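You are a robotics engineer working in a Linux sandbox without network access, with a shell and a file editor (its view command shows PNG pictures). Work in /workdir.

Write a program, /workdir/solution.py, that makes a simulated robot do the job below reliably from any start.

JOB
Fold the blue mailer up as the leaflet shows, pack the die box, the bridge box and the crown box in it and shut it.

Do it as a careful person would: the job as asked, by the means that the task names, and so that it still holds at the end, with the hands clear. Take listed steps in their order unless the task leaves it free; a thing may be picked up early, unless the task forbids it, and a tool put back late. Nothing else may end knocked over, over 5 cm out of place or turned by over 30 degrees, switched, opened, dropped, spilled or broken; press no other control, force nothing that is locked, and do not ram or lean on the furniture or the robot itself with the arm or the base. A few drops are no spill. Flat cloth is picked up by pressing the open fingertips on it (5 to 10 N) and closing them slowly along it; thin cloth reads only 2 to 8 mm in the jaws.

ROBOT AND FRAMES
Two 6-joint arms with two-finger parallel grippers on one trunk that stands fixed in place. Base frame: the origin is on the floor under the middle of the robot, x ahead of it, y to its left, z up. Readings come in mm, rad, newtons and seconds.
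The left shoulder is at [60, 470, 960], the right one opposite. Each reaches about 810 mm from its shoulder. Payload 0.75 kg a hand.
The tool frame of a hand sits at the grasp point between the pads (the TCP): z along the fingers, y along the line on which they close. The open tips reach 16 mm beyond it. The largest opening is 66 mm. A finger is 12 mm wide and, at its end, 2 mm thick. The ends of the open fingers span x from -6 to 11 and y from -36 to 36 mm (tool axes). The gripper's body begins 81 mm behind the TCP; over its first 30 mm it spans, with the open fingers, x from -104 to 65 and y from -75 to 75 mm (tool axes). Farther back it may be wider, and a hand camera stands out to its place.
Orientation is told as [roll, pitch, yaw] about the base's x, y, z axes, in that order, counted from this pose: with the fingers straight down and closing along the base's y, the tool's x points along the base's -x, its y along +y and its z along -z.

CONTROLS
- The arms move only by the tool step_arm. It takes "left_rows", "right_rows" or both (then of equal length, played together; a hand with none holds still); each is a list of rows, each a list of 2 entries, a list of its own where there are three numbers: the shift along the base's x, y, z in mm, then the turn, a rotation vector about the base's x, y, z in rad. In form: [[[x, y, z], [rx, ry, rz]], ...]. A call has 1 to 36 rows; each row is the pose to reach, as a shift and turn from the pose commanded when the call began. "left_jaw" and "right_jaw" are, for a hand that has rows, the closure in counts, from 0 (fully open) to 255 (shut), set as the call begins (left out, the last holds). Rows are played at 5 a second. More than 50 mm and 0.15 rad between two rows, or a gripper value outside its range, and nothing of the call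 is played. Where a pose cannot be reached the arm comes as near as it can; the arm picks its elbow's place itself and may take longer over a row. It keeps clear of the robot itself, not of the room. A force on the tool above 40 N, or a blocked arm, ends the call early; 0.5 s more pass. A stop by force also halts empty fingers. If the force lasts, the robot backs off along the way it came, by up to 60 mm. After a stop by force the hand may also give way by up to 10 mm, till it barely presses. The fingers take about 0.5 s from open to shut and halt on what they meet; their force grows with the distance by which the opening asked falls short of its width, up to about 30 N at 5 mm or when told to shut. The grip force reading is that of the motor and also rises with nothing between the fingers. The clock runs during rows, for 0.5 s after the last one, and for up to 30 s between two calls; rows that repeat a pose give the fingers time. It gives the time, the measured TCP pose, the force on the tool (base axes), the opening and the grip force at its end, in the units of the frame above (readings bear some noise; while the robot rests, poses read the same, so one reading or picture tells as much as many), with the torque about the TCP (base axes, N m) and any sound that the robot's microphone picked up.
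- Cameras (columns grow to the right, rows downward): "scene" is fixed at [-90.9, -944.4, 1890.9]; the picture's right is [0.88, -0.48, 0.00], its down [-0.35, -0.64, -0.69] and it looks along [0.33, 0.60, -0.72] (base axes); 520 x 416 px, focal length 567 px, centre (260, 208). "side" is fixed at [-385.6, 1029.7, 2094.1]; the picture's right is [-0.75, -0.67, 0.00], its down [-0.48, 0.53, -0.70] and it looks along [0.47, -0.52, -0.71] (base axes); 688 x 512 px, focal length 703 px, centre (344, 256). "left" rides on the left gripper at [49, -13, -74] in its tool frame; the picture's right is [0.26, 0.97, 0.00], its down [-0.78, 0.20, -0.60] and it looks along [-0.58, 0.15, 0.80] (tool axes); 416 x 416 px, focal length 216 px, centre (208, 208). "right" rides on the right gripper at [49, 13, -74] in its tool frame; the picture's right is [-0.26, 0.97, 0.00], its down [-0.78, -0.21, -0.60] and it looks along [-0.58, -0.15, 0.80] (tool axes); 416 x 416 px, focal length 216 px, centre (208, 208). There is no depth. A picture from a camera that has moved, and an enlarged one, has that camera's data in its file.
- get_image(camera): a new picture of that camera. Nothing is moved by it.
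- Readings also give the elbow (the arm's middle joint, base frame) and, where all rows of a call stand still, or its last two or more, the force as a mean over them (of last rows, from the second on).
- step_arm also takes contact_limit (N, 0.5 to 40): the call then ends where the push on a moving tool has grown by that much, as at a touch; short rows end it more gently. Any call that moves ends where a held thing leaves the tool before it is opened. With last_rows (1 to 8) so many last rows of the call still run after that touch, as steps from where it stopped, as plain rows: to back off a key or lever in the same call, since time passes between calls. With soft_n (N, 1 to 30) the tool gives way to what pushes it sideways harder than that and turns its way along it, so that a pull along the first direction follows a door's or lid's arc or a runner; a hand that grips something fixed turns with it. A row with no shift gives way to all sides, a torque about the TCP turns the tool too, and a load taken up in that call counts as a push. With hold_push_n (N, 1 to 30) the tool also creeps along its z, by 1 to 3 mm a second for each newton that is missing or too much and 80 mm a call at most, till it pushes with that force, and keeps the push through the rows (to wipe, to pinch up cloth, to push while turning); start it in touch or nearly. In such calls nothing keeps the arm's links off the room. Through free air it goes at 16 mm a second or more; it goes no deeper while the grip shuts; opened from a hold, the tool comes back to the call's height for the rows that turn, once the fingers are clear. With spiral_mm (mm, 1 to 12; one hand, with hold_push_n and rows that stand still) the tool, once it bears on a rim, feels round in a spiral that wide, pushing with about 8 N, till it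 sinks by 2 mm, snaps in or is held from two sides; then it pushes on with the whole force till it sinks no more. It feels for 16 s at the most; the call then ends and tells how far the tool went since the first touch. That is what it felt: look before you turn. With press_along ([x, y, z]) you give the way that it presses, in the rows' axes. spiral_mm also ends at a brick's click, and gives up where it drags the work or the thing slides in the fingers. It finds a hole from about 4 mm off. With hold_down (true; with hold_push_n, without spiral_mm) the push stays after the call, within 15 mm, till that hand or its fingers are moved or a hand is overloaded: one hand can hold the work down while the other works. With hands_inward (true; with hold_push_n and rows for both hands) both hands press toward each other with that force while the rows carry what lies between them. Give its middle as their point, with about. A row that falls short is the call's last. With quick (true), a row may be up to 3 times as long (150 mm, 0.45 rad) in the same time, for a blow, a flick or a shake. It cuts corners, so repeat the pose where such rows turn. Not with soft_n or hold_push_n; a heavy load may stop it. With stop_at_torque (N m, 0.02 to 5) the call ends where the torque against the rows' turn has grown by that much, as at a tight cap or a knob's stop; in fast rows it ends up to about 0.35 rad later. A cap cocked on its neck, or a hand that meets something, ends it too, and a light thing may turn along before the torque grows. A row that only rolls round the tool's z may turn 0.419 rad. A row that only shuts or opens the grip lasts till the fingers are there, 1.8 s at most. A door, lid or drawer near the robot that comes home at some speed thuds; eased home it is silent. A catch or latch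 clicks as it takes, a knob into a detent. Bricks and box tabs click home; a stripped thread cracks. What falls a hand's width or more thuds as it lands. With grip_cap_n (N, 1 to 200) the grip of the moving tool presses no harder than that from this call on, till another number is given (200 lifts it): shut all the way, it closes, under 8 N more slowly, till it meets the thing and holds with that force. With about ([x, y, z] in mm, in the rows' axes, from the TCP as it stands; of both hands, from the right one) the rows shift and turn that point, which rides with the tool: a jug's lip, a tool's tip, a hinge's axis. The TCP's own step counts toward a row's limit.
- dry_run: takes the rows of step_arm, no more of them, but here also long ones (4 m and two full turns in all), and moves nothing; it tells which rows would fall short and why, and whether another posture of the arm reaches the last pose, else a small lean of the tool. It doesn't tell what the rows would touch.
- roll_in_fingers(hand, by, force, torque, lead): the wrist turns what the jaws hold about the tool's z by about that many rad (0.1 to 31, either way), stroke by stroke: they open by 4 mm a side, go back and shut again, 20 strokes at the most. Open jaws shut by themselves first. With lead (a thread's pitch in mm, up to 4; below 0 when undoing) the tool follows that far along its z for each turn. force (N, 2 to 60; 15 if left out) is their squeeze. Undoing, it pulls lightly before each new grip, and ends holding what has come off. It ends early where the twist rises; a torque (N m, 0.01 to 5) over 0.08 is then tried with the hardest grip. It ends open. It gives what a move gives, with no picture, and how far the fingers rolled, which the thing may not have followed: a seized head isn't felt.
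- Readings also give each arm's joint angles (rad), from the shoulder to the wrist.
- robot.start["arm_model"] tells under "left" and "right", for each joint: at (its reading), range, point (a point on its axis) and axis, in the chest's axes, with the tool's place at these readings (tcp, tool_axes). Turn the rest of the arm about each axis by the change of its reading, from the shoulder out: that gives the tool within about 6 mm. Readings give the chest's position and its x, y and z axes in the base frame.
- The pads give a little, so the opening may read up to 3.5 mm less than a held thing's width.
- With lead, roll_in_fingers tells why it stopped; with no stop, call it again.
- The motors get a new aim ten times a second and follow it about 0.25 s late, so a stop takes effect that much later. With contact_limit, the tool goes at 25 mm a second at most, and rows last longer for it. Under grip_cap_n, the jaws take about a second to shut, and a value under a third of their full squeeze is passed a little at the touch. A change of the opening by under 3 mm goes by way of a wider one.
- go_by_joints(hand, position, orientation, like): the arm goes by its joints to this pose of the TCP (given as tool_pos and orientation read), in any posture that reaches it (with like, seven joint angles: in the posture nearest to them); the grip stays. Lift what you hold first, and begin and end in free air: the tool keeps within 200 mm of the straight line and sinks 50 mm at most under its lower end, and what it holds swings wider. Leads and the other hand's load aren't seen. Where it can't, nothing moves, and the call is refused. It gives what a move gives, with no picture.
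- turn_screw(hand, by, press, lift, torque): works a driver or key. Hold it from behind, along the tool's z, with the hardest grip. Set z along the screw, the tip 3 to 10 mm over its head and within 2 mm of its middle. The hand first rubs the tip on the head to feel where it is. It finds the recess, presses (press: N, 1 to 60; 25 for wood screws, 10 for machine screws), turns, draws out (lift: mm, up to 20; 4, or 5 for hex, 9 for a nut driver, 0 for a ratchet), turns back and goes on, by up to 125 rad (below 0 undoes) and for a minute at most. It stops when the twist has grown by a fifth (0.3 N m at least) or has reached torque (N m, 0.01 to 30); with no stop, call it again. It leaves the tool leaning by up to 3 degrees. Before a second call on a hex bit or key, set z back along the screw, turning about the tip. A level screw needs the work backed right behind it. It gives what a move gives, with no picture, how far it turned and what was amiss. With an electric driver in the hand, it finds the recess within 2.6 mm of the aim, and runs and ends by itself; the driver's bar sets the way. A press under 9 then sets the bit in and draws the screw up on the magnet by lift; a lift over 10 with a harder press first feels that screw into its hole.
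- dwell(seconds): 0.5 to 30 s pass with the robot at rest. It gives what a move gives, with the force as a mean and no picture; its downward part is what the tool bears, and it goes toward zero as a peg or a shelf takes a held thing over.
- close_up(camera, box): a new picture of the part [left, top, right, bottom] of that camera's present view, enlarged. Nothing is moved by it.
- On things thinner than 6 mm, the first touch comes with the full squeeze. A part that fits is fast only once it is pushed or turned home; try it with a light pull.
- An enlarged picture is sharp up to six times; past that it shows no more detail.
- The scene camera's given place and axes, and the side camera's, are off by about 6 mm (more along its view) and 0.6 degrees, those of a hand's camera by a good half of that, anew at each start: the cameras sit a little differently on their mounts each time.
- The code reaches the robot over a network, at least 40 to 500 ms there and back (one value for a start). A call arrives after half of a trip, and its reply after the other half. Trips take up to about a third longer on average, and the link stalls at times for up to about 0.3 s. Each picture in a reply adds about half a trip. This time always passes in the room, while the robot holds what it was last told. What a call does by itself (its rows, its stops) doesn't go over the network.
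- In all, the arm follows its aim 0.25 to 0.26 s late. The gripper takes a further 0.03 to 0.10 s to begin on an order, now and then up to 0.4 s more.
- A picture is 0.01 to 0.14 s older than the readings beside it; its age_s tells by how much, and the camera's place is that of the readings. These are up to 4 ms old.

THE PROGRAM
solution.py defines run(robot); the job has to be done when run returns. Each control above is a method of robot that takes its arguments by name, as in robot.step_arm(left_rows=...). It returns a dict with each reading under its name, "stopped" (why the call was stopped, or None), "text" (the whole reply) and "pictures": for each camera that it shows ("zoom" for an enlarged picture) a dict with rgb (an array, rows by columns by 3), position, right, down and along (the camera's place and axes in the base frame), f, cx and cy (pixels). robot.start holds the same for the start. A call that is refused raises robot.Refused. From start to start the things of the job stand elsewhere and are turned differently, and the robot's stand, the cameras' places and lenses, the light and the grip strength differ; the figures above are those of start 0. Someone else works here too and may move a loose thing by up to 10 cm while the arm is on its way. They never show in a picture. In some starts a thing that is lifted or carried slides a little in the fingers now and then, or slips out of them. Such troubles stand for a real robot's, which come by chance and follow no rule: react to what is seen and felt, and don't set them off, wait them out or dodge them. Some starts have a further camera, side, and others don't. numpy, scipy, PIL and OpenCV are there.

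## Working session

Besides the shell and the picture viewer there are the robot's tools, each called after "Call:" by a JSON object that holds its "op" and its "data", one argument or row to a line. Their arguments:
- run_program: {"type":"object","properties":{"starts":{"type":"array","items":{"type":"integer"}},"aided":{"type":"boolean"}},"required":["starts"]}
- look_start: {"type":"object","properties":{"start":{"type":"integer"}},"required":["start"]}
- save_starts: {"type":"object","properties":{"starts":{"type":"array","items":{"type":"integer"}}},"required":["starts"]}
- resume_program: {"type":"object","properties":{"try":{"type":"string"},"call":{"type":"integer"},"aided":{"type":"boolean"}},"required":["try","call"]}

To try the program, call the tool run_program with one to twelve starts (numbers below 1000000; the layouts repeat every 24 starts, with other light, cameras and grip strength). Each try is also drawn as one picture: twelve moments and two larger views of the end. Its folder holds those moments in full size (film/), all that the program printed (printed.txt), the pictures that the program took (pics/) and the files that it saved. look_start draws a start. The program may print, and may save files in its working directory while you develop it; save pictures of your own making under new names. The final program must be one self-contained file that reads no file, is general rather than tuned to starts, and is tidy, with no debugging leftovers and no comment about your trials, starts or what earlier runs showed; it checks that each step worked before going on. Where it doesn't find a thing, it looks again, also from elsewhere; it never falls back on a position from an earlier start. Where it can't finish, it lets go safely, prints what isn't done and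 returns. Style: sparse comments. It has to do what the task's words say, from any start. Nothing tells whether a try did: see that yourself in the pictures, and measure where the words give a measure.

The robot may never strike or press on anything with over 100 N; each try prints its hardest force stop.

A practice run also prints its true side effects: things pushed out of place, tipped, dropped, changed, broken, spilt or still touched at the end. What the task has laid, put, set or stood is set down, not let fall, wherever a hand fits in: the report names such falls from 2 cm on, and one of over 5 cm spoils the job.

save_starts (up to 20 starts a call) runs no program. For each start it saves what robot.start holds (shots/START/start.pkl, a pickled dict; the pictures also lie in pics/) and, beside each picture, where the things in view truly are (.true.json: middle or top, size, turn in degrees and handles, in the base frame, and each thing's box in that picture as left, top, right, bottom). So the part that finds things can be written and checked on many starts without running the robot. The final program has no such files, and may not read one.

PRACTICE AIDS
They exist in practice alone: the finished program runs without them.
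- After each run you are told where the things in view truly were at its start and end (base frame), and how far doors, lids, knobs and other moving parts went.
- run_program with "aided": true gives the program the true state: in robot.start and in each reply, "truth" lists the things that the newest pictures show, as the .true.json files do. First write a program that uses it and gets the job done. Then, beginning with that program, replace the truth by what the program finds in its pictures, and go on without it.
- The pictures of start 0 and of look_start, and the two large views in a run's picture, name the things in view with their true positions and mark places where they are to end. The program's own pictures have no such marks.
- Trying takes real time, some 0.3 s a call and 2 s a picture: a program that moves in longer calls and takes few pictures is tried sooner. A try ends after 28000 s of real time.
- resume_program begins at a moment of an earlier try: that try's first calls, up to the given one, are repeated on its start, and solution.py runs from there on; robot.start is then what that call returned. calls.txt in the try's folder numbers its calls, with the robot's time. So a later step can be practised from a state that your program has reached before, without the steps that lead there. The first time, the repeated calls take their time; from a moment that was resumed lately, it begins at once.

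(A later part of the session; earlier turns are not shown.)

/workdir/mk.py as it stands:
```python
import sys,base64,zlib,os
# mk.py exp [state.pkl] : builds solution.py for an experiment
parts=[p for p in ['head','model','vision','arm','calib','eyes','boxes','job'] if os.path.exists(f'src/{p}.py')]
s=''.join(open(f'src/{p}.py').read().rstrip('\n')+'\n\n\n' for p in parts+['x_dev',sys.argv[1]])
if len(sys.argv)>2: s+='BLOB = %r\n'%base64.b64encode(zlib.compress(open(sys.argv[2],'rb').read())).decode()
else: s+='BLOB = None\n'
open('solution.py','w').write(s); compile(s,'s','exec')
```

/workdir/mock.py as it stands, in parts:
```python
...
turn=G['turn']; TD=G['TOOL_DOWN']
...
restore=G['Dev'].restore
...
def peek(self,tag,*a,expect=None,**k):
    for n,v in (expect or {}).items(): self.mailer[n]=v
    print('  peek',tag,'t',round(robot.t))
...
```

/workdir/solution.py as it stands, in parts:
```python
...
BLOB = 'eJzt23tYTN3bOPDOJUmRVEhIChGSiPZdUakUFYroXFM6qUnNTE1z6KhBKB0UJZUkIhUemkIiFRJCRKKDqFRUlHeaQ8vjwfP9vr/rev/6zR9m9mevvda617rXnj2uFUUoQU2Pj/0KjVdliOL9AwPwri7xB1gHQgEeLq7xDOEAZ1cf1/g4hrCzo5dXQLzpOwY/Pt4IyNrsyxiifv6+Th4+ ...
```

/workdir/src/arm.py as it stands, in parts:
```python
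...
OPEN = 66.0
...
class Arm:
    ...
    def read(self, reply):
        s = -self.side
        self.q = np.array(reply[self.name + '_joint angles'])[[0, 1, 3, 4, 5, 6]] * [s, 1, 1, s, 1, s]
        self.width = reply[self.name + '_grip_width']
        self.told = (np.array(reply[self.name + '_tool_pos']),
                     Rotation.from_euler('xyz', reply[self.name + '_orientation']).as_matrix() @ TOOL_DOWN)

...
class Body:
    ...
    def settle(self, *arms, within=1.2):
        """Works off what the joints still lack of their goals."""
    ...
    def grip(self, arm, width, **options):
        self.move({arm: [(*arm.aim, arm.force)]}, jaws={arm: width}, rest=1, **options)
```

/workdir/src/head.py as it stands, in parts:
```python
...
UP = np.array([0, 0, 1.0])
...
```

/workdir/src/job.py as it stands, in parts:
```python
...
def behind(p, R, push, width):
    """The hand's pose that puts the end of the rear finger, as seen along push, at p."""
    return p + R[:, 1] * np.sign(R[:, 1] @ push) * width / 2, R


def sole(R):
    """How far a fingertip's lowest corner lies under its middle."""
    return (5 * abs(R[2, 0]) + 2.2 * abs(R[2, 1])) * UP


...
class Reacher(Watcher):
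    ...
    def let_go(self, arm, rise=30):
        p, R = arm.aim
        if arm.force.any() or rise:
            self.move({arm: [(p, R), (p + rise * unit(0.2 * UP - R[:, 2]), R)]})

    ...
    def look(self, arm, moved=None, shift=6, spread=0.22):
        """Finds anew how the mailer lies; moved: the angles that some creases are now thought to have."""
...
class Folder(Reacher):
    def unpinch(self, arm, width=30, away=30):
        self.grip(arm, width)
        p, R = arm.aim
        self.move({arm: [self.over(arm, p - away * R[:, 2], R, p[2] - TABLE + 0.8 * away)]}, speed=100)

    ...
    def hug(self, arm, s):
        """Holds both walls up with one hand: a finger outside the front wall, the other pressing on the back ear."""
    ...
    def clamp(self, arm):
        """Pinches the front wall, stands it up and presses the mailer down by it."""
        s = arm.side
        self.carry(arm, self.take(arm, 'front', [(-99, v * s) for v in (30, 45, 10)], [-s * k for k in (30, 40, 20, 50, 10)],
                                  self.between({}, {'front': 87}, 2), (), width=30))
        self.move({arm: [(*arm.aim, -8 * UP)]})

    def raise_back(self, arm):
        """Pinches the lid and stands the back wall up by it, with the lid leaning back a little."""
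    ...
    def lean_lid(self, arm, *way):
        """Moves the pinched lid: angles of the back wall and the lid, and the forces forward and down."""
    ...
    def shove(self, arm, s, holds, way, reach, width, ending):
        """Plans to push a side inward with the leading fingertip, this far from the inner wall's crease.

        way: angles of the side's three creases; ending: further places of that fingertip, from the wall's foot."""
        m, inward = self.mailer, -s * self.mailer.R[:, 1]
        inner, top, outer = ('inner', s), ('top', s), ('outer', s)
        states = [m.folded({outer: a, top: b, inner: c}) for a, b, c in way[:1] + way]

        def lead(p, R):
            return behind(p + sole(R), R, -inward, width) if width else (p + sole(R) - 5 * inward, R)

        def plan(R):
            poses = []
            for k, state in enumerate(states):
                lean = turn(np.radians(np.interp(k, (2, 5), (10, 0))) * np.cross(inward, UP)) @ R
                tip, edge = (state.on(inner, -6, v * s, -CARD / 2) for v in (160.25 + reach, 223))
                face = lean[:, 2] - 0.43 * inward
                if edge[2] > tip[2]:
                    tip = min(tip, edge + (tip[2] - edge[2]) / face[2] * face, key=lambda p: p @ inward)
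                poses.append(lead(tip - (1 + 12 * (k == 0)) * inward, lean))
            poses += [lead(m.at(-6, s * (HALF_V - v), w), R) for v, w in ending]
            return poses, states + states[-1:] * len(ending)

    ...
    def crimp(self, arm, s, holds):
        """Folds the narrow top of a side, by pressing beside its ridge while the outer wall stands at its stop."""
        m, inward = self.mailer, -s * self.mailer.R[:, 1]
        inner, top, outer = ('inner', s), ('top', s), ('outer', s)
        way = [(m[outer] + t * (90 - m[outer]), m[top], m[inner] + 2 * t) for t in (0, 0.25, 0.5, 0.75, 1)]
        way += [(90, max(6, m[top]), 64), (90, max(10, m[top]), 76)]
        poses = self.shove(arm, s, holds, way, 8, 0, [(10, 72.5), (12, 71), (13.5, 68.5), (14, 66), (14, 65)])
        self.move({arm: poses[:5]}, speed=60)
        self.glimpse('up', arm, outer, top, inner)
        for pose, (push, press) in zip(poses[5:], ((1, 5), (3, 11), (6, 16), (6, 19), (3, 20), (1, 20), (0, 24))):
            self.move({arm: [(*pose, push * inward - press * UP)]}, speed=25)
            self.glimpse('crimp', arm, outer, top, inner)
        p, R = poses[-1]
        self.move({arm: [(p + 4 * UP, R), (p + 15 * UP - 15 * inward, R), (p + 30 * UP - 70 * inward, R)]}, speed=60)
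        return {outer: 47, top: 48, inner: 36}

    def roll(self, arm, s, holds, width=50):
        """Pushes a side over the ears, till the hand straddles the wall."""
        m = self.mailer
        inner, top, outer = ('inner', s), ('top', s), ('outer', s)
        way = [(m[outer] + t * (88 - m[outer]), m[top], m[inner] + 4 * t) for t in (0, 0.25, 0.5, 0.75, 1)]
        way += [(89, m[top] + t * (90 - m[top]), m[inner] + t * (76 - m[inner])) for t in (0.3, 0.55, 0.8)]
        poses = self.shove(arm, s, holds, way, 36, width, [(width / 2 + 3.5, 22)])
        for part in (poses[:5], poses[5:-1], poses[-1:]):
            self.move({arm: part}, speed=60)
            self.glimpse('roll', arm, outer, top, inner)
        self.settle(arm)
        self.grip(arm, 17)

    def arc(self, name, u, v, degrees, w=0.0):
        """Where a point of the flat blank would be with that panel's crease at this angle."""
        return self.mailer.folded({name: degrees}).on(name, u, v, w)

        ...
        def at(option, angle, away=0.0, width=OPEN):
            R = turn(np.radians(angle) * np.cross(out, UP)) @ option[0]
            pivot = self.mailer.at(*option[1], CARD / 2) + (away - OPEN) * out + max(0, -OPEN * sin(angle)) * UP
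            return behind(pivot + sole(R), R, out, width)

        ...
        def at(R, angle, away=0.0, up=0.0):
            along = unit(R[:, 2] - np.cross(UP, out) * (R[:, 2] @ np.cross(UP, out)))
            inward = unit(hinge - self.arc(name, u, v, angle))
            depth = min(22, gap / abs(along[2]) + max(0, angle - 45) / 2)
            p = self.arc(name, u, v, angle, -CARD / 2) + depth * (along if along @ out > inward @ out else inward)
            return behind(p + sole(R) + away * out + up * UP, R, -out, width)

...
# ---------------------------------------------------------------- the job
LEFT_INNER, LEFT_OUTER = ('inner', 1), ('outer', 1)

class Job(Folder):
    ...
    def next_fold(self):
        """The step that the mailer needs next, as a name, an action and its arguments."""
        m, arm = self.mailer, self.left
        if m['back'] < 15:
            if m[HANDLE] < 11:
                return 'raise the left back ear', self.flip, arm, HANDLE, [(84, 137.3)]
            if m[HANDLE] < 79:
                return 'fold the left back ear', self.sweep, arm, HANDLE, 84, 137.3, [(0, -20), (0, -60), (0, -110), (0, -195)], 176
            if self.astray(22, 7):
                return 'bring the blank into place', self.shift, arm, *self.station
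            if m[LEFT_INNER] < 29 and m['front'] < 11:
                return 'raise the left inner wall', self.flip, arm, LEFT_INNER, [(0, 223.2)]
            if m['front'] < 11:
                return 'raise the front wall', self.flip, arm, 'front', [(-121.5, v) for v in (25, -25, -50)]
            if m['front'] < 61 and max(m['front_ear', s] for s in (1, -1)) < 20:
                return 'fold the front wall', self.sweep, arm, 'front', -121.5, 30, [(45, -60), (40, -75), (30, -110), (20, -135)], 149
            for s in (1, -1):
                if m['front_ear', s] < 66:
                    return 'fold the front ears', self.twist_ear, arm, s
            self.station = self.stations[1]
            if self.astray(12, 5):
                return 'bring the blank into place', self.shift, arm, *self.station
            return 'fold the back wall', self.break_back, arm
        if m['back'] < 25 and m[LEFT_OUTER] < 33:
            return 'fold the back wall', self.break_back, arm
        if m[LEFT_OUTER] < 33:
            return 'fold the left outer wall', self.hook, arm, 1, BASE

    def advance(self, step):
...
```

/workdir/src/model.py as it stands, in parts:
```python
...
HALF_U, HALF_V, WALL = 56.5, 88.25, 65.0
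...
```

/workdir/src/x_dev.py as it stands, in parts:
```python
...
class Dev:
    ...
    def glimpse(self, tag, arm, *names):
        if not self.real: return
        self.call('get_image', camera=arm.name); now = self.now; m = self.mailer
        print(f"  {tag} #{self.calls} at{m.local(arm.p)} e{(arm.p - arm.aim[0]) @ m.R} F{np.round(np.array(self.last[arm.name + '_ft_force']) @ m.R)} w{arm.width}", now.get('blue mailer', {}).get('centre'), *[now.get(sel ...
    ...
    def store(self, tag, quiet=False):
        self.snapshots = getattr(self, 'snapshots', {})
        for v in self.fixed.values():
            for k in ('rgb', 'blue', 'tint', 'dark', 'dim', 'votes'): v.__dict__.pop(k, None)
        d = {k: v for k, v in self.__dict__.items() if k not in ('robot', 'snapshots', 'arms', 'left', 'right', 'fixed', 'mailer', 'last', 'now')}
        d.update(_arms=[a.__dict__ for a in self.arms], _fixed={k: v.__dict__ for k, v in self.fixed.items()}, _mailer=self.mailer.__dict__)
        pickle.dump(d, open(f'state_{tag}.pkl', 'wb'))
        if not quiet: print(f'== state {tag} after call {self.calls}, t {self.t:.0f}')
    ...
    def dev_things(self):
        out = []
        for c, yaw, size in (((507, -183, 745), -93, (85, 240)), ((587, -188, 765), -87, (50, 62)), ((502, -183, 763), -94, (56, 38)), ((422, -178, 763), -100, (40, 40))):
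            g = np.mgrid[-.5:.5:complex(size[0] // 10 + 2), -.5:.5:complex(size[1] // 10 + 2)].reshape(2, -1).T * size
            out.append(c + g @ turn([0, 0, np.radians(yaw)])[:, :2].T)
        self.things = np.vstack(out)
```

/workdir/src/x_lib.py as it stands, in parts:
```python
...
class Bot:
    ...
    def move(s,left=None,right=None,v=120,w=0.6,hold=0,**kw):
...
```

```bash
cd /workdir; python - <<'E'
s=open('src/job.py').read()
s=s.replace("""            if m[LEFT_INNER] < 29 and m['front'] < 11:
""","""            if m[RIGHT_EAR] < 11:
                return 'raise the right back ear', self.flip, arm, RIGHT_EAR, [(84, -137.3)]
            if m[RIGHT_EAR] < 79 and m['front'] < 11:
                return 'fold the right back ear', self.sweep, arm, RIGHT_EAR, 84, -137.3, [(20, -140), (0, -195), (-30, -195)], 176
            if m[LEFT_INNER] < 29 and m['front'] < 11:
""")
s=s.replace("LEFT_INNER, LEFT_OUTER = ('inner', 1), ('outer', 1)","LEFT_INNER, LEFT_OUTER, RIGHT_EAR = ('inner', 1), ('outer', 1), ('back_ear', -1)")
open('src/job.py','w').write(s)
E
cat > src/e37.py <<'E'
class X(Dev, Job): pass
def run(robot):
    b = X.__new__(X).restore(robot, BLOB); L, R = b.arms; o, t, i = [(k, 1) for k in ('outer', 'top', 'inner')]
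    b.T = {}; b.dev_things(); b.probing = 1; b.station = 404, 156, .14; b.stations = [b.station, (372, 140, .21)]
    for k in range(20):
        step = b.next_fold()
        if not step: break
        b.advance(step)
    else: return
    w = lambda tag: b.glimpse(tag, R, 'front', 'back', 'lid', ('front_ear', -1), ('back_ear', -1))
    b.clamp(R); w('clamp'); b.look(L, {'front': 87})
    b.look(L, b.crimp(L, 1, None))
    if b.real and b.mailer[t] < 38: return
    b.raise_back(L); w('raised'); b.let_go(R, 0); b.unpinch(R); b.lean_lid(L, (93, -3, 2.5, 13)); b.look(R, {'back': 91, 'lid': -3, 'front': 66})
    b.hug(R, -1); b.lean_lid(L, (93, -20, 2, 1), (93, -40, 2, 1), (92, -28, 1, 0), (92, -16, 0, 0))
    b.unpinch(L); w('alone'); b.look(L, {'lid': -16, 'back': 91, 'front': 88})
    if b.mailer['back'] < 75: return
    b.roll(L, 1, None); b.store('rolled')
    g = lambda tag: b.glimpse(tag, L, o, t, i, 'front', 'back')
    g('loose'); b.grip(L, 0, grip_cap_n=4); g(f'cap'); b.store('closed')
    b.peek('closed', keep=True)
E
ls runs/066_start22/*.pkl; cat mock.py | head -60; python mk.py e37 runs/066_start22/state_37.pkl; time python mock.py | tail -50
```

```text
runs/066_start22/state_37.pkl
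runs/066_start22/state_49.pkl
runs/066_start22/state_66.pkl
runs/066_start22/state_79.pkl
runs/066_start22/v00.pkl
runs/066_start22/v01.pkl
runs/066_start22/v02.pkl
runs/066_start22/v03.pkl
# kinematic mock: python mock.py  -> runs solution.py with a perfect robot; reports limits, keep-outs, hand clearances
import numpy as np, pickle, sys, os, io, contextlib
src=open('solution.py').read(); G={'__name__':'sol'}; exec(compile(src,'solution.py','exec'),G)
from scipy.spatial.transform import Rotation
turn=G['turn']; TD=G['TOOL_DOWN']
def hand_points(w):
    P=[]
    for s in (1,-1):
        for z in (0,10,20,35,50,68):
            for x in (-1,0,1):
                for y in (w/2+.1*z, w/2+2.2+.43*z): P.append((x*(5+.345*z),s*y,-z))
    for y in np.linspace(-78,78,7):
        for x in (-22,22):
            for z in (97,127): P.append((x,y,-z))
    for y in (-20,20):
        for z in (82,110): P.append((62,y,-z))
        for z in (116,161):
            for x in (-58,-108): P.append((x,y,-z))
    for z in (160,200,240):
        for x in (-30,30):
            for y in (-30,30): P.append((x,y,-z))
    return np.array(P,float)
class Mock:
    class Refused(Exception): pass
    def __init__(s): s.start=pickle.load(open('shots/22/start.pkl','rb')); s.t=0; s.b=None; s.cmd={}; s.w={'left':66,'right':66}; s.said=set(); s.forced={}
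    def warn(s,k,m):
        key=(k,s.b.calls)
        if key not in s.said: s.said.add(key); print('   MOCK call',s.b.calls+1,m)
    def q(s,arm,pose):
        return arm.joints(pose[0]+pose[1]@G['TIP'],pose[1])+arm.offset
    def check(s):
        pts={}
        for a in s.b.arms:
            q=a.goal if a.force.any() or s.forced.get(a.name) else s.q(a,s.cmd.get(a.name,a.sent)); p,R=a.pose(q); pts[a]=P=p+hand_points(s.w[a.name])@R.T
            if (q<a.LOW-.04).any() or (q>a.HIGH+.04).any(): s.warn('lim'+a.name,f'{a.name} joint limit {q.round(2)}')
            pr,Rr=a.tool(q); Pr=pr+(hand_points(66)+G['TIP'])@Rr.T
            if ((Pr[:,0]<205)&(Pr[:,2]<848)).any(): s.warn('plat'+a.name,f'{a.name} platform {p.round()}')
            n=len(hand_points(0))-(7*4+12+12)
            if P[n:,2].min()<742: s.warn('tab'+a.name,f'{a.name} body on table {P[n:,2].min():.0f}')
            m=s.b.mailer; Rs,ps=m.frames()
            for i,name in enumerate(G['NAMES']):
                l=(P[n:]-ps[i])@Rs[i]
                if ((abs(l[:,2])<5)&G['_inside'](i,l[:,:2],5)).any(): s.warn('hit'+a.name+str(name),f'{a.name} body near {name}')
        d=np.linalg.norm(pts[s.b.left][:,None]-pts[s.b.right],axis=2).min()
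        if d<22: s.warn('hands',f'hands {d:.0f} apart')
    def reply(s):
        r={'stopped':None,'text':'','t':s.t}
        for a in s.b.arms:
            q=s.q(a,s.cmd.get(a.name,a.sent)) if s.raw.get(a.name) else a.goal; k=-a.side; p,R=a.tool(q)
            r.update({a.name+'_joint angles':np.insert(q*[k,1,1,k,1,k],2,0),a.name+'_grip_width':s.w[a.name],a.name+'_tool_pos':p,a.name+'_orientation':Rotation.from_matrix(R@TD).as_euler('xyz'),a.name+'_ft_force':np.zeros(3),a.name+'_ft_torque':np.zeros(3),a.name+'_grasp_force':0})
        return r
    def step_arm(s,**k):
        s.raw={}; base={a.name:a.sent for a in s.b.arms}
        for n in s.w:
            if k.get('grip_cap_n',200)==14 and n+'_jaw' in k and s.w[n]>60: s.w[n]=58.
            elif n+'_jaw' in k: s.w[n]=float(np.interp(k[n+"_jaw"],[0,40,80,160,200,240,255],[66,56,45,25,14,4,1.8]))
        for i in range(max(len(k.get(n+'_rows',[])) for n in s.w)):
            for n in s.w:
                if n+'_rows' in k: d,r=k[n+'_rows'][i]; s.cmd[n]=(base[n][0]+d,turn(r)@base[n][1])
            s.check(); s.t+=.2
fold the left back ear
     left z[-0.0, -0.26, -0.97]>[-0.0, -0.26, -0.97] x[-1. -0.  0.] other at[  0.  -20.    4.4] z[0.38, 0.43, -0.82] gap 36
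  look t 26
bring the blank into place
   MOCK call 48 hands 18 apart
  look t 48
raise the right back ear
  look t 72
fold the right back ear
     left z[0.5, 0.15, -0.85]>[0.5, 0.15, -0.85] x[-0.9  0.1 -0.5] other at[ -30.  -195.     5.3] z[0.34, 0.69, -0.64] gap 25
  look t 94
raise the left inner wall
  look t 118
raise the left inner wall
  look t 137
raise the front wall
  look t 154
fold the front wall
     left z[0.16, 0.34, -0.93]>[0.16, 0.34, -0.93] x[-0.1  0.9  0.3] other at[  20.  -135.     8.8] z[0.07, 0.7, -0.71] gap 37
  look t 172
fold the front ears
     left z[0.03, -0.0, -1.0]>[0.03, 0.0, -1.0] x[-0. -1. -0.] other at[  10.  -195.     3.6] z[0.32, 0.27, -0.91] gap 70
  look t 212
fold the front ears
     left z[0.03, -0.26, -0.97]>[0.13, 0.24, -0.96] x[ 0.   1.  -0.3] other at[  10.  -195.     9.4] z[0.38, 0.67, -0.64] gap 35
  look t 253
bring the blank into place
  look t 269
fold the back wall
       Counter({'the platform': 4, 'the joints': 3, "body ('front_ear', 1)": 3})
       Counter({'the joints': 9, "finger ('front_ear', 1)": 1})
break 84 80
  look t 303
fold the left outer wall
     left z[0.0, -0.57, -0.82]>[0.0, -0.03, -1.0] x[-1. -0.  0.] other at[   0. -195.    4.] z[0.27, 0.42, -0.87] gap 35
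hook 50
  look t 332
  look t 349
     left z[0.17, -0.22, -0.96]>[0.17, -0.05, -0.98] x[-0.  -1.   0.2] other at[-58.7 -30.   42.4] z[0.05, 0.5, -0.86] gap 27
   MOCK call 188 hands 21 apart
  look t 380
     left z[-0.42, -0.87, -0.28]>[-0.31, -0.87, -0.39] x[-0.7  0.5 -0.5] other at[-58.7 -30.   42.4] z[0.05, 0.5, -0.86] gap 106
  look t 400
     right z[0.09, 0.93, -0.36]>[-0.0, 0.93, -0.37] x[ 0.2 -0.4 -0.9] other at[ 53.1  72.  120.4] z[0.0, -0.87, -0.5] gap 102
  look t 422
     left z[0.21, -0.2, -0.96]>[0.21, -0.03, -0.98] x[1.  0.  0.2] other at[-27.  -61.   55.4] z[-0.0, 0.93, -0.37] gap 89
  peek closed t 436
real	0m12.279s
user	0m11.843s
sys	0m0.512s
```

Call:
{"op": "resume_program", "data": {
  "try": "089_start22",
  "call": 37,
  "aided": true
}}

```text
start 22: the program ran to its end; ended at 681 s after 285 calls; force stops 0; side effects: case mailer right side is still touched; picture: runs/090_start22/film.png
truly, at the start (base frame, mm): blue mailer middle [374.0, 163.0, 741.0], turned -80.0 degrees; die box middle [587.0, -188.0, 755.0], turned -87.0 degrees; blue mailer inside top [378.0, 164.0, 743.0], turned -80.0 degrees; bridge box middle [502.0, -183.0, 754.0], turned -94.0 degrees; crown box middle [422.0, -178.0, 754.0], turned -100.0 degrees; blue mailer front wall middle [286.0, 148.0, 741.0], turned to 0.0 degrees (shut 90.0, open 0.0); blue mailer right front ear middle [306.0, 40.0, 741.0], turned to -0.0 degrees (shut 90.0, open 0.0); blue mailer right outer wall middle [395.0, 44.0, 741.0], turned to -0.0 degrees (shut 90.0, open 0.0); blue mailer right wall top middle [401.0, 9.0, 741.0], turned to 0.0 degrees (shut 90.0, open 0.0); blue mailer back wall middle [461.0, 179.0, 741.0], turned to 0.0 degrees (shut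 90.0, open 0.0); blue mailer left front ear middle [268.0, 256.0, 741.0], turned to -0.0 degrees (shut 90.0, open 0.0); blue mailer right back ear middle [479.0, 70.0, 741.0], turned to 0.0 degrees (shut 90.0, open 0.0); blue mailer left outer wall middle [353.0, 282.0, 741.0], turned to -0.0 degrees (shut 90.0, open 0.0); blue mailer right inner wall middle [407.0, -26.0, 741.0], turned to 0.0 degrees (shut 90.0, open 0.0); blue mailer left wall top middle [346.0, 318.0, 741.0], turned to 0.0 degrees (shut 90.0, open 0.0); blue mailer left back ear middle [441.0, 287.0, 741.0], turned to 0.0 degrees (shut 90.0, open 0.0)
truly, at the end (base frame, mm): blue mailer middle [415.0, 159.0, 742.0], turned -87.0 degrees; die box middle [587.0, -188.0, 755.0], turned -87.0 degrees; blue mailer inside top [419.0, 159.0, 743.0], turned -87.0 degrees; bridge box middle [502.0, -183.0, 754.0], turned -94.0 degrees; crown box middle [422.0, -178.0, 754.0], turned -100.0 degrees; blue mailer right outer wall middle [423.0, 38.0, 741.0], turned to 0.1 degrees (shut 90.0, open 0.0); blue mailer right wall top middle [425.0, 3.0, 741.0], turned to 0.8 degrees (shut 90.0, open 0.0); blue mailer right back ear middle [508.0, 78.0, 767.0], turned to 86.1 degrees (shut 90.0, open 0.0); blue mailer right inner wall middle [427.0, -33.0, 742.0], turned to 0.3 degrees (shut 90.0, open 0.0); blue mailer right front ear middle [354.0, 45.0, 770.0], turned to -1.0 degrees (shut 90.0, open 0.0); blue mailer back wall middle [504.0, 164.0, 742.0], turned to 0.0 degrees (shut 90.0, open 0.0); blue mailer right lid wing middle [598.0, 69.0, 742.0], turned to 0.6 degrees (shut 90.0, open 0.0); blue mailer left front ear middle [341.0, 265.0, 771.0], turned to -1.1 degrees (shut 90.0, open 0.0);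 blue mailer front wall middle [347.0, 155.0, 772.0], turned to 68.8 degrees (shut 90.0, open 0.0); blue mailer left back ear middle [498.0, 249.0, 767.0], turned to 89.3 degrees (shut 90.0, open 0.0); blue mailer left outer wall middle [408.0, 280.0, 742.0], turned to -0.0 degrees (shut 90.0, open 0.0)
truly, parts that move: blue mailer front wall turns from 90 (shut) to 0 (open) degrees: 0 at the start, 0 to 68.8 on the way, 68.8 at the end; blue mailer right front ear turns from 90 (shut) to 0 (open) degrees: -0 at the start, -1 to 0.7 on the way, -1 at the end; blue mailer right outer wall turns from 90 (shut) to 0 (open) degrees: -0 at the start, -0.1 to 0.6 on the way, 0.1 at the end; blue mailer right wall top turns from 90 (shut) to 0 (open) degrees: 0 at the start, -0.4 to 0.8 on the way, 0.8 at the end; blue mailer back wall turns from 90 (shut) to 0 (open) degrees: 0 at the start, -0.3 to 0.2 on the way, 0 at the end; blue mailer left front ear turns from 90 (shut) to 0 (open) degrees: -0 at the start, -1.1 to -0 on the way, -1.1 at the end; blue mailer right back ear turns from 90 (shut) to 0 (open) degrees: 0 at the start, 0 to 86.6 on the way, 86.1 at the end; blue mailer left outer wall turns from 90 (shut) to 0 (open) degrees: -0 at the start, -0.1 to 0.7 on the way, -0 at the end
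 0.5 -1.2 -0.5] -0.1 0.71
raise the right back ear
  shut #192 at[  83.6 -101.9   -0.6] e[-0.4  2.4 -2.4] F[ 7. -5. 24.] w62.6 [390.0, 182.0, 742.0] 0.1
  flip #194 at[ 75.9 -78.3   5. ] e[ -8.1  12.4 -23.3] F[ 8. -5. -7.] w0.1 [392.0, 198.0, 742.0] 1.2
  saw z11 #201 t431 [395.  201.9] 1.9 e[ 1.  -1.1 -0.5] -0.1 0.70 lt=-4(0) li=-4(0)
bring the blank into place
  saw z12 #213 t451 [402.6 157.7] 7.8 e[ 0.6 -1.3 -0.5] -0.2 0.75 lt=-4(0) li=-4(0)
raise the right back ear
  shut #223 at[  79.7 -103.8   -0.1] e[-4.3  0.4 -3.8] F[11. -8. 23.] w61.3 [394.0, 166.0, 742.0] 1.6
  flip #225 at[ 78.  -92.1  29.1] e[-6.  -1.8  0.8] F[ 2. -3.  9.] w34.4 [400.0, 186.0, 742.0] 54.6
  saw z13 #232 t492 [400.7 187.6] 3.4 e[ 0.7 -1.4 -0.5] -0.6 0.72 lt=-4(0) li=-4(0) rbe=29
bring the blank into place
  saw z14 #244 t512 [402.6 157.9] 7.8 e[ 0.6 -1.1 -0.5] -0.2 0.77 lt=-4(0) li=-4(0)
fold the right back ear
     left z[0.34, 0.08, -0.94]>[0.34, 0.08, -0.94] x[-0.9  0.  -0.3] other at[ -30. -195.    5.] z[0.31, 0.64, -0.71] gap 37
  saw z15 #254 t538 [402.8 157.9] 8.0 e[ 0.8 -2.1 -0.5] -0.0 0.74 rbe=85
raise the left inner wall
  shut #261 at[  1.2 192.1  -0.7] e[ 1.2  1.9 -0.9] F[-3.  4. 24.] w58.1 [402.0, 159.0, 742.0] 0.9
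  flip #263 at[ -0.3 175.   24.8] e[-0.3 -0.2 -1.1] F[-2.  9. 23.] w57.7 [409.0, 156.0, 742.0] 51.0
  saw z16 #269 t572 [409.  155.6] 9.4 e[ 1.  -1.4 -0.5] -0.6 0.75 li=20(22)
raise the left inner wall
  shut #276 at[  1.2 187.7  -0.5] e[ 1.2 -2.4 -0.7] F[-5.  3. 21.] w55.8 [408.0, 158.0, 742.0] 22.2
  flip #278 at[ -0.7 175.9  22.4] e[-0.7  1.4 -2.7] F[-2. 11. 21.] w52.3 [409.0, 158.0, 742.0] 75.7
  saw z17 #284 t600 [408.7 156.6] 9.2 e[ 0.7 -1.4 -0.5] -0.8 0.75 li=35
raise the front wall
  shut #290 at[-91.6  24.   -0.6] e[-3.2 -1.  -0.8] F[-4.  6. 27.] w61.1 [408.0, 158.0, 742.0] 0.1
  flip #292 at[-65.5  38.3   7.9] e[  9.   13.3 -19.3] F[-8.  8.  4.] w12.2 [405.0, 162.0, 742.0] 2.8
  saw z18 #299 t630 [414.2 158.3] 5.9 e[ 0.2 -1.7 -0.5] -0.1 0.77
raise the front wall
  shut #304 at[-89.9  23.5  -0.6] e[-1.4 -1.5 -0.8] F[-2.  2. 23.] w63.0 [413.0, 160.0, 742.0] 2.9
  flip #306 at[-73.9  24.6  25.1] e[ 1.1 -0.4 -2.8] F[-12.   3.  20.] w62.0 [417.0, 158.0, 741.0] 53.6
  saw z19 #312 t658 [414.2 157.4] 3.8 e[ 1.2 -1.6 -0.5] -0.2 0.78 fr=21(24)
fold the front wall
     left z[0.17, 0.0, -0.98]>[0.17, 0.0, -0.98] x[-0.  1.  0.] other at[  30.  -110.     5.3] z[0.01, 0.77, -0.64] gap 35
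  saw z20 #322 t679 [416.2 157.3] 3.0 e[ 1.2 -1.7 -0.5] 0.0 0.75 fr=70
```

```bash
cd /workdir; head -42 runs/090_start22/printed.txt | cut -c1-150
```

```text
fold the left back ear
     left z[-0.0, -0.26, -0.97]>[-0.0, -0.26, -0.97] x[-1. -0.  0.] other at[  0.  -20.    4.4] z[0.38, 0.43, -0.82] gap 36
  saw z1 #49 t110 [378.8 150.8] 12.4 e[ 0.8 -1.2  0.5] -0.6 0.73 lbe=86
bring the blank into place
  saw z2 #63 t136 [404.1 158.4] 7.9 e[ 1.1 -1.6 -0.5] -0.1 0.74
raise the right back ear
  shut #69 at[  80.4 -104.1    0.9] e[-3.6  0.1 -2.9] F[ 7. -2. 24.] w62.2 [396.0, 167.0, 742.0] 0.3
  flip #71 at[ 75.7 -78.6   5.1] e[ -8.3  12.1 -23.6] F[ 7. -4. -7.] w0.0 [397.0, 169.0, 742.0] 0.2
  saw z3 #78 t172 [398.1 168.6] 6.8 e[ 1.1 -1.4 -0.5] -0.2 0.72
raise the right back ear
  shut #87 at[  83.3 -102.4    0.6] e[-0.7  1.8 -1.2] F[-0.  7. 24.] w65.0 [393.0, 180.0, 742.0] 0.2
  flip #89 at[ 75.6 -79.1   5.5] e[ -8.4  12.4 -23.7] F[10. -5. -7.] w0.0 [392.0, 185.0, 741.0] 0.1
  saw z4 #96 t210 [393.5 184.5] 5.7 e[ 0.5 -1.5 -0.5] -0.3 0.68
bring the blank into place
  saw z5 #108 t229 [402.  158.6] 7.7 e[ 1.  -1.4 -0.5] -0.3 0.74 lbe=80(83)
raise the right back ear
  shut #115 at[  81.1 -104.3    0.6] e[-2.9 -0.1 -3.2] F[ 9. -3. 25.] w61.6 [395.0, 167.0, 742.0] 0.4
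  flip #117 at[ 76.2 -77.8   3.7] e[ -7.8  12.6 -24.7] F[ 6. -5. -8.] w0.0 [396.0, 174.0, 742.0] 0.2
  saw z6 #124 t266 [396.8 173. ] 5.4 e[ 0.8 -1.  -0.5] -0.6 0.71
raise the right back ear
  shut #132 at[  82.3 -102.5   -0.7] e[-1.7  1.8 -2.5] F[-0.  6. 24.] w63.2 [393.0, 182.0, 742.0] 0.3
  flip #134 at[ 75.4 -78.6   5.2] e[ -8.6  12.3 -23.4] F[ 8. -4. -7.] w0.1 [392.0, 191.0, 742.0] 0.1
  saw z7 #141 t303 [393.2 188.9] 3.6 e[ 0.2 -2.1 -0.5] -0.4 0.69 lt=-4(0) li=-4(-0)
bring the blank into place
  saw z8 #153 t323 [403.  159.3] 7.7 e[ 1.  -1.7 -0.5] -0.3 0.74 lt=-4(0)
fold the left back ear
     left z[-0.0, -0.26, -0.97]>[-0.0, -0.26, -0.97] x[-1.  0.  0.] other at[  0.  -20.    4.4] z[0.35, 0.46, -0.82] gap 36
  saw z9 #164 t351 [401.7 156.6] 7.7 e[ 0.7 -1.4  0.5] -0.3 0.75 lbe=89
raise the right back ear
  shut #174 at[  80.5 -103.6    0.9] e[-3.5  0.6 -2.8] F[ 8. -6. 25.] w62.8 [395.0, 166.0, 742.0] 0.3
  flip #176 at[ 75.6 -78.1   4.6] e[ -8.4  12.7 -24.3] F[ 8. -5. -7.] w0.0 [395.0, 170.0, 742.0] 0.1
  saw z10 #183 t394 [396.5 168.8] 5.9 e[ 0.5 -1.2 -0.5] -0.1 0.71
raise the right back ear
  shut #192 at[  83.6 -101.9   -0.6] e[-0.4  2.4 -2.4] F[ 7. -5. 24.] w62.6 [390.0, 182.0, 742.0] 0.1
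  flip #194 at[ 75.9 -78.3   5. ] e[ -8.1  12.4 -23.3] F[ 8. -5. -7.] w0.1 [392.0, 198.0, 742.0] 1.2
  saw z11 #201 t431 [395.  201.9] 1.9 e[ 1.  -1.1 -0.5] -0.1 0.70 lt=-4(0) li=-4(0)
bring the blank into place
  saw z12 #213 t451 [402.6 157.7] 7.8 e[ 0.6 -1.3 -0.5] -0.2 0.75 lt=-4(0) li=-4(0)
raise the right back ear
  shut #223 at[  79.7 -103.8   -0.1] e[-4.3  0.4 -3.8] F[11. -8. 23.] w61.3 [394.0, 166.0, 742.0] 1.6
  flip #225 at[ 78.  -92.1  29.1] e[-6.  -1.8  0.8] F[ 2. -3.  9.] w34.4 [400.0, 186.0, 742.0] 54.6
  saw z13 #232 t492 [400.7 187.6] 3.4 e[ 0.7 -1.4 -0.5] -0.6 0.72 lt=-4(0) li=-4(0) rbe=29
```

```bash
cd /workdir
cat > src/e38.py <<'E'
class X(Dev, Job): pass
def run(robot):
    b = X.__new__(X).restore(robot, BLOB); L, R = b.arms; o, t, i = [(k, 1) for k in ('outer', 'top', 'inner')]
    b.T = {}; b.dev_things(); b.probing = 1; b.mailer[o] = 50
    b.roll(L, 1, None); b.store('rolled')
    g = lambda tag: b.glimpse(tag, L, o, t, i, 'front', 'back')
    g('loose'); p, A = L.aim
    for cap in (4, 10):
        b.grip(L, 0, grip_cap_n=cap); g(f'cap{cap}')
    b.peek('closed', keep=True)
    b.move({L: [(p - 3 * UP, A, -10 * UP)]}, speed=20, rest=2); g('down')
    b.grip(L, 20, grip_cap_n=200); g('open20'); b.grip(L, 36); g('open36'); b.peek('open', keep=True)
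E
python mk.py e38 runs/087_start22/state_230.pkl; python mock.py | tail
```

```text
     left z[0.1, -0.21, -0.97]>[0.1, -0.03, -0.99] x[-1.  -0.  -0.1] other at[-60.4 -10.5  42.4] z[0.05, 0.77, -0.64] gap 37
  peek closed t 15
  peek open t 19
```

Call:
{"op": "resume_program", "data": {
  "try": "089_start22",
  "call": 230,
  "aided": true
}}

```text
start 22: the program crashed; ended at 496 s after 5 calls; force stops 1, the hardest at 50 N; side effects: case mailer front is still touched; case mailer left roll is still touched; case mailer left inner is still touched; picture: runs/091_start22/film.png
truly, at the start (base frame, mm): blue mailer middle [374.0, 163.0, 741.0], turned -80.0 degrees; die box middle [587.0, -188.0, 755.0], turned -87.0 degrees; blue mailer inside top [378.0, 164.0, 743.0], turned -80.0 degrees; bridge box middle [502.0, -183.0, 754.0], turned -94.0 degrees; crown box middle [422.0, -178.0, 754.0], turned -100.0 degrees; blue mailer front wall middle [286.0, 148.0, 741.0], turned to 0.0 degrees (shut 90.0, open 0.0); blue mailer right front ear middle [306.0, 40.0, 741.0], turned to -0.0 degrees (shut 90.0, open 0.0); blue mailer right outer wall middle [395.0, 44.0, 741.0], turned to -0.0 degrees (shut 90.0, open 0.0); blue mailer right wall top middle [401.0, 9.0, 741.0], turned to 0.0 degrees (shut 90.0, open 0.0); blue mailer back wall middle [461.0, 179.0, 741.0], turned to 0.0 degrees (shut 90.0, open 0.0); blue mailer left front ear middle [268.0, 256.0, 741.0], turned to -0.0 degrees (shut 90.0, open 0.0); blue mailer right back ear middle [479.0, 70.0, 741.0], turned to 0.0 degrees (shut 90.0, open 0.0); blue mailer left outer wall middle [353.0, 282.0, 741.0], turned to -0.0 degrees (shut 90.0, open 0.0); blue mailer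 right inner wall middle [407.0, -26.0, 741.0], turned to 0.0 degrees (shut 90.0, open 0.0); blue mailer left wall top middle [346.0, 318.0, 741.0], turned to 0.0 degrees (shut 90.0, open 0.0); blue mailer left back ear middle [441.0, 287.0, 741.0], turned to 0.0 degrees (shut 90.0, open 0.0)
truly, at the end (base frame, mm): blue mailer middle [375.0, 148.0, 741.0], turned -77.0 degrees; die box middle [587.0, -188.0, 755.0], turned -87.0 degrees; blue mailer inside top [379.0, 149.0, 743.0], turned -77.0 degrees; bridge box middle [502.0, -183.0, 754.0], turned -94.0 degrees; crown box middle [422.0, -178.0, 754.0], turned -100.0 degrees; blue mailer left inner wall middle [360.0, 212.0, 808.0], turned to 30.2 degrees (shut 90.0, open 0.0); blue mailer front wall middle [318.0, 135.0, 774.0], turned to 85.0 degrees (shut 90.0, open 0.0); blue mailer left wall top middle [352.0, 246.0, 807.0], turned to 73.0 degrees (shut 90.0, open 0.0); blue mailer left outer wall middle [353.0, 242.0, 773.0], turned to 76.5 degrees (shut 90.0, open 0.0); blue mailer left front ear middle [322.0, 224.0, 775.0], turned to 87.4 degrees (shut 90.0, open 0.0); blue mailer right front ear middle [363.0, 53.0, 775.0], turned to 79.4 degrees (shut 90.0, open 0.0); blue mailer left back ear middle [425.0, 249.0, 779.0], turned to 86.3 degrees (shut 90.0, open 0.0); blue mailer right outer wall middle [404.0, 31.0, 742.0], turned to 0.6 degrees (shut 90.0, open 0.0); blue mailer back wall middle [458.0, 168.0, 758.0], turned to 29.6 degrees (shut 90.0, open 0.0); blue mailer right wall top middle [412.0, -4.0, 742.0], turned to -0.1 degrees (shut 90.0, open 0.0); blue mailer left lid wing middle [508.0, 284.0, 801.0], turned to 0.4 degrees (shut 90.0, open 0.0)
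truly, parts that move: blue mailer front wall turns from 90 (shut) to 0 (open) degrees: 0 at the start, 0 to 85 on the way, 85 at the end; blue mailer right front ear turns from 90 (shut) to 0 (open) degrees: -0 at the start, -0 to 79.4 on the way, 79.4 at the end; blue mailer right outer wall turns from 90 (shut) to 0 (open) degrees: -0 at the start, -0 to 0.6 on the way, 0.6 at the end; blue mailer right wall top turns from 90 (shut) to 0 (open) degrees: 0 at the start, -0.1 to 0 on the way, -0.1 at the end; blue mailer back wall turns from 90 (shut) to 0 (open) degrees: 0 at the start, 0 to 29.6 on the way, 29.6 at the end; blue mailer left front ear turns from 90 (shut) to 0 (open) degrees: -0 at the start, -0 to 87.5 on the way, 87.4 at the end; blue mailer right back ear turns from 90 (shut) to 0 (open) degrees: 0 at the start, 0 to 1.3 on the way, 1.3 at the end; blue mailer left outer wall turns from 90 (shut) to 0 (open) degrees: -0 at the start, -0 to 77.7 on the way, 76.5 at the end
     left z[0.1, -0.21, -0.97]>[0.1, -0.03, -0.99] x[-1.  -0.  -0.1] other at[-60.4 -10.5  42.4] z[0.05, 0.77, -0.64] gap 37
  roll #234 at[-6.6 76.2 73.3] e[-0.6  0.5 -0.2] F[-4.  7.  2.] w49.9 [375.0, 148.0, 741.0] 77.7 54.2 43.2
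   !! stopped in row 6 (left hand): the force on the tool passed its limit at 50 N (the readings are from after the stop); the commanded pose is now the measured one None []
Traceback (most recent call last):
  File "solution.py", line 1647, in run
    b.roll(L, 1, None); b.store('rolled')
    ~~~~~~^^^^^^^^^^^^
  File "solution.py", line 1364, in roll
    self.move({arm: part}, speed=60)
    ~~~~~~~~~^^^^^^^^^^^^^^^^^^^^^^^
  File "solution.py", line 681, in move
    self.play(poses, options)
    ~~~~~~~~~^^^^^^^^^^^^^^^^
  File "solution.py", line 704, in play
    raise Trouble(f"a move was cut short: {reply['stopped'] or short[0]}")
<run_path>.Trouble: a move was cut short: stopped in row 6 (left hand): the force on the tool passed its limit at 50 N (the readings are from after the stop); the commanded pose is now the measured one
```

```bash
cd /workdir
python - <<'E'
s=open('src/job.py').read()
s=s.replace("""        way: angles of the side's three creases; ending: further places of that fingertip, from the wall's foot.\"\"\"""","""        way: angles of the side's three creases; ending: further places of that fingertip, from the wall's foot,
        each with the hand's lean and opening.\"\"\"""")
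s=s.replace("""        def lead(p, R):
            return behind(p + sole(R), R, -inward, width) if width else (p + sole(R) - 5 * inward, R)
""","""        def lead(p, R, width=width):
            return behind(p + sole(R), R, -inward, width) if width else (p + sole(R) - 5 * inward, R)

        def tilted(R, degrees):
            return turn(np.radians(degrees) * np.cross(inward, UP)) @ R
""")
s=s.replace("lean = turn(np.radians(np.interp(k, (2, 5), (10, 0))) * np.cross(inward, UP)) @ R\n","lean = tilted(R, np.interp(k, (2, 5), (10, 0)))\n")
s=s.replace("poses += [lead(m.at(-6, s * (HALF_V - v), w), R) for v, w in ending]","poses += [lead(m.at(-6, s * (HALF_V - v), w), tilted(R, lean), opening) for v, w, lean, opening in ending]")
s=s.replace("[(10, 72.5), (12, 71), (13.5, 68.5), (14, 66), (14, 65)])","[(v, w, 0, 0) for v, w in ((10, 72.5), (12, 71), (13.5, 68.5), (14, 66), (14, 65))])")
a=s.index("    def roll(self"); e=s.index("    def arc(self")
s=s[:a]+'''    def roll(self, arm, s, holds):
        """Pushes a side over the ears, till the hand straddles the wall."""
        m = self.mailer
        inner, top, outer = ('inner', s), ('top', s), ('outer', s)
        way = [(m[outer] + t * (82 - m[outer]), m[top] + 6 * t, m[inner] + 6 * t) for t in (0, 0.33, 0.66, 1)]
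        ending = [(35, 75, 18, OPEN), (45, 71, 18, 50), (48, 52, 9, 50), (48, 34, 0, 50), (27, 24, 0, 30), (18.5, 24, 0, 30)]
        poses = self.shove(arm, s, holds, way, 36, OPEN, ending)
        for part, width in ((poses[:5], OPEN), (poses[5:6], 50), (poses[6:8], 50), (poses[8:], 30)):
            self.move({arm: part}, speed=50, jaws={arm: width})
            self.glimpse('roll', arm, outer, top, inner)
        self.settle(arm)
        self.grip(arm, 17)

'''+s[e:]
open('src/job.py','w').write(s)
E
python mk.py e38 runs/087_start22/state_230.pkl; python mock.py | tail
```

```text
     left z[-0.0, -0.26, -0.97]>[-0.0, -0.09, -1.0] x[-1.  0.  0.] other at[-60.4 -10.5  42.4] z[0.05, 0.77, -0.64] gap 36
  peek closed t 15
  peek open t 20
```

Call:
{"op": "resume_program", "data": {
  "try": "089_start22",
  "call": 230,
  "aided": true
}}

```text
start 22: the program ran to its end; ended at 521 s after 32 calls; force stops 0; side effects: case mailer front is still touched; case mailer left inner is still touched; picture: runs/092_start22/film.png
truly, at the start (base frame, mm): blue mailer middle [374.0, 163.0, 741.0], turned -80.0 degrees; die box middle [587.0, -188.0, 755.0], turned -87.0 degrees; blue mailer inside top [378.0, 164.0, 743.0], turned -80.0 degrees; bridge box middle [502.0, -183.0, 754.0], turned -94.0 degrees; crown box middle [422.0, -178.0, 754.0], turned -100.0 degrees; blue mailer front wall middle [286.0, 148.0, 741.0], turned to 0.0 degrees (shut 90.0, open 0.0); blue mailer right front ear middle [306.0, 40.0, 741.0], turned to -0.0 degrees (shut 90.0, open 0.0); blue mailer right outer wall middle [395.0, 44.0, 741.0], turned to -0.0 degrees (shut 90.0, open 0.0); blue mailer right wall top middle [401.0, 9.0, 741.0], turned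 to 0.0 degrees (shut 90.0, open 0.0); blue mailer back wall middle [461.0, 179.0, 741.0], turned to 0.0 degrees (shut 90.0, open 0.0); blue mailer left front ear middle [268.0, 256.0, 741.0], turned to -0.0 degrees (shut 90.0, open 0.0); blue mailer right back ear middle [479.0, 70.0, 741.0], turned to 0.0 degrees (shut 90.0, open 0.0); blue mailer left outer wall middle [353.0, 282.0, 741.0], turned to -0.0 degrees (shut 90.0, open 0.0); blue mailer right inner wall middle [407.0, -26.0, 741.0], turned to 0.0 degrees (shut 90.0, open 0.0); blue mailer left wall top middle [346.0, 318.0, 741.0], turned to 0.0 degrees (shut 90.0, open 0.0); blue mailer left back ear middle [441.0, 287.0, 741.0], turned to 0.0 degrees (shut 90.0, open 0.0)
truly, at the end (base frame, mm): blue mailer middle [376.0, 150.0, 741.0], turned -76.0 degrees; die box middle [587.0, -188.0, 755.0], turned -87.0 degrees; blue mailer inside top [380.0, 151.0, 743.0], turned -76.0 degrees; bridge box middle [502.0, -183.0, 754.0], turned -94.0 degrees; crown box middle [422.0, -178.0, 754.0], turned -100.0 degrees; blue mailer left outer wall middle [355.0, 236.0, 774.0], turned to 89.1 degrees (shut 90.0, open 0.0); blue mailer left inner wall middle [358.0, 224.0, 777.0], turned to 89.6 degrees (shut 90.0, open 0.0); blue mailer front wall middle [318.0, 135.0, 774.0], turned to 84.2 degrees (shut 90.0, open 0.0); blue mailer left wall top middle [355.0, 233.0, 807.0], turned to 79.4 degrees (shut 90.0, open 0.0); blue mailer left front ear middle [322.0, 224.0, 775.0], turned to 89.4 degrees (shut 90.0, open 0.0); blue mailer right front ear middle [364.0, 54.0, 775.0], turned to 79.4 degrees (shut 90.0, open 0.0); blue mailer left back ear middle [425.0, 250.0, 779.0], turned to 88.7 degrees (shut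 90.0, open 0.0); blue mailer right outer wall middle [406.0, 32.0, 742.0], turned to 0.5 degrees (shut 90.0, open 0.0); blue mailer back wall middle [459.0, 170.0, 758.0], turned to 29.4 degrees (shut 90.0, open 0.0); blue mailer right wall top middle [414.0, -2.0, 742.0], turned to -0.1 degrees (shut 90.0, open 0.0); blue mailer left lid wing middle [508.0, 287.0, 800.0], turned to 0.4 degrees (shut 90.0, open 0.0)
truly, parts that move: blue mailer front wall turns from 90 (shut) to 0 (open) degrees: 0 at the start, 0 to 84.9 on the way, 84.2 at the end; blue mailer right front ear turns from 90 (shut) to 0 (open) degrees: -0 at the start, -0 to 79.4 on the way, 79.4 at the end; blue mailer right outer wall turns from 90 (shut) to 0 (open) degrees: -0 at the start, -0 to 0.6 on the way, 0.5 at the end; blue mailer right wall top turns from 90 (shut) to 0 (open) degrees: 0 at the start, -0.1 to 0 on the way, -0.1 at the end; blue mailer back wall turns from 90 (shut) to 0 (open) degrees: 0 at the start, 0 to 29.6 on the way, 29.4 at the end; blue mailer left front ear turns from 90 (shut) to 0 (open) degrees: -0 at the start, -0 to 89.4 on the way, 89.4 at the end; blue mailer right back ear turns from 90 (shut) to 0 (open) degrees: 0 at the start, 0 to 1.3 on the way, 1.3 at the end; blue mailer left outer wall turns from 90 (shut) to 0 (open) degrees: -0 at the start, -0 to 89.1 on the way, 89.1 at the end
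     left z[-0.0, -0.26, -0.97]>[-0.0, -0.09, -1.0] x[-1.  0.  0.] other at[-60.4 -10.5  42.4] z[0.05, 0.77, -0.64] gap 36
  roll #233 at[-6.5 83.9 63.2] e[-0.5  0.3  0.2] F[ 4. -5. -4.] w66.1 [375.0, 148.0, 741.0] 75.6 53.5 42.8
  roll #235 at[-6.1 68.5 61.5] e[-0.1  2.3 -0.6] F[-5.  6.  3.] w50.0 [375.0, 148.0, 741.0] 86.9 50.0 42.0
  roll #237 at[-5.5 64.4 33.6] e[ 0.5 -0.8  1.6] F[-4.  6.  3.] w49.9 [375.0, 148.0, 741.0] 87.3 72.8 58.0
  roll #239 at[-7.8 81.6 22.7] e[-1.8 -3.1 -0.1] F[ 4. -9. -5.] w28.0 [376.0, 148.0, 742.0] 88.9 85.1 79.2
== state rolled after call 243, t 504
  loose #244 at[-6.6 80.7 24.2] e[-0.6 -4.   1.3] F[-5. -3.  2.] w17.9 [376.0, 150.0, 741.0] 89.0 80.6 87.8 84.4 29.4
  cap4 #246 at[-7.  80.9 24.2] e[-1.  -3.8  1.3] F[-5. -2.  3.] w17.9 [376.0, 150.0, 741.0] 89.0 80.5 87.9 84.4 29.4
  cap10 #248 at[-6.6 80.6 23.8] e[-0.6 -4.1  0.9] F[-5. -1.  3.] w17.2 [376.0, 150.0, 741.0] 89.0 80.0 88.7 84.3 29.4
   closed [376.0, 150.0, 741.0] -76.0 0 bw=29 fw=84 lbe=89 lfe=89 liw=89 low=89 lwt=80 rfe=79
  down #254 at[-5.9 81.  22.3] e[ 0.1 -3.7  2.4] F[-2. -5. 15.] w16.8 [376.0, 150.0, 741.0] 89.1 79.1 90.1 84.2 29.4
  open20 #256 at[-5.3 82.5 19.6] e[ 0.7 -2.2 -0.3] F[-3. -4.  8.] w21.1 [376.0, 150.0, 741.0] 89.1 78.6 90.8 84.2 29.4
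  open36 #258 at[-4.4 88.8 15.3] e[ 1.6  4.1 -4.6] F[-1. -2.  3.] w36.2 [376.0, 150.0, 741.0] 89.1 79.4 89.5 84.2 29.4
   open [376.0, 150.0, 741.0] -76.0 0 bw=29 fw=84 lbe=89 lfe=89 liw=90 low=89 lwt=79 rfe=79
```

View /workdir/runs/092_start22/z00_closed.png

```text
The path /workdir/runs/092_start22/z00_closed.png does not exist. Please provide a valid path.
```

```bash
cd /workdir; ls runs/092_start22/ runs/092_start22/pics | head -50; sed -n 238,262p runs/092_start22/calls.txt | cut -c1-200
```

```text
runs/092_start22/:
calls.txt
film
film.png
pics
printed.txt
solution.py
state_rolled.pkl
v14_closed.pkl
v15_open.pkl
z14_closed.png
z15_open.png

runs/092_start22/pics:
274_left.json
274_left.png
277_left.json
277_left.png
279_left.json
279_left.png
281_left.json
281_left.png
283_left.json
283_left.png
288_left.json
288_left.png
290_left.json
290_left.png
292_left.json
292_left.png
293_zoom.json
293_zoom.png
294_zoom.json
294_zoom.png
296_left.json
296_left.png
297_right.json
297_right.png
299_left.json
299_left.png
301_left.json
301_left.png
303_left.json
303_left.png
304_zoom.json
304_zoom.png
305_zoom.json
305_zoom.png
306_left.json
306_left.png
238 499.2 s step_arm
239 499.6 s get_image
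240 500.9 s step_arm
241 501.9 s step_arm
242 503.0 s step_arm
243 504.5 s step_arm
244 504.9 s get_image
245 506.4 s step_arm
246 506.8 s get_image
247 508.3 s step_arm
248 508.6 s get_image
249 509.2 s close_up
250 509.8 s close_up
251 510.4 s get_image
252 511.1 s get_image
253 513.6 s step_arm
254 514.0 s get_image
255 515.5 s step_arm
256 515.9 s get_image
257 517.6 s step_arm
258 518.0 s get_image
259 518.6 s close_up
260 519.2 s close_up
261 519.8 s get_image
262 520.4 s get_image
```

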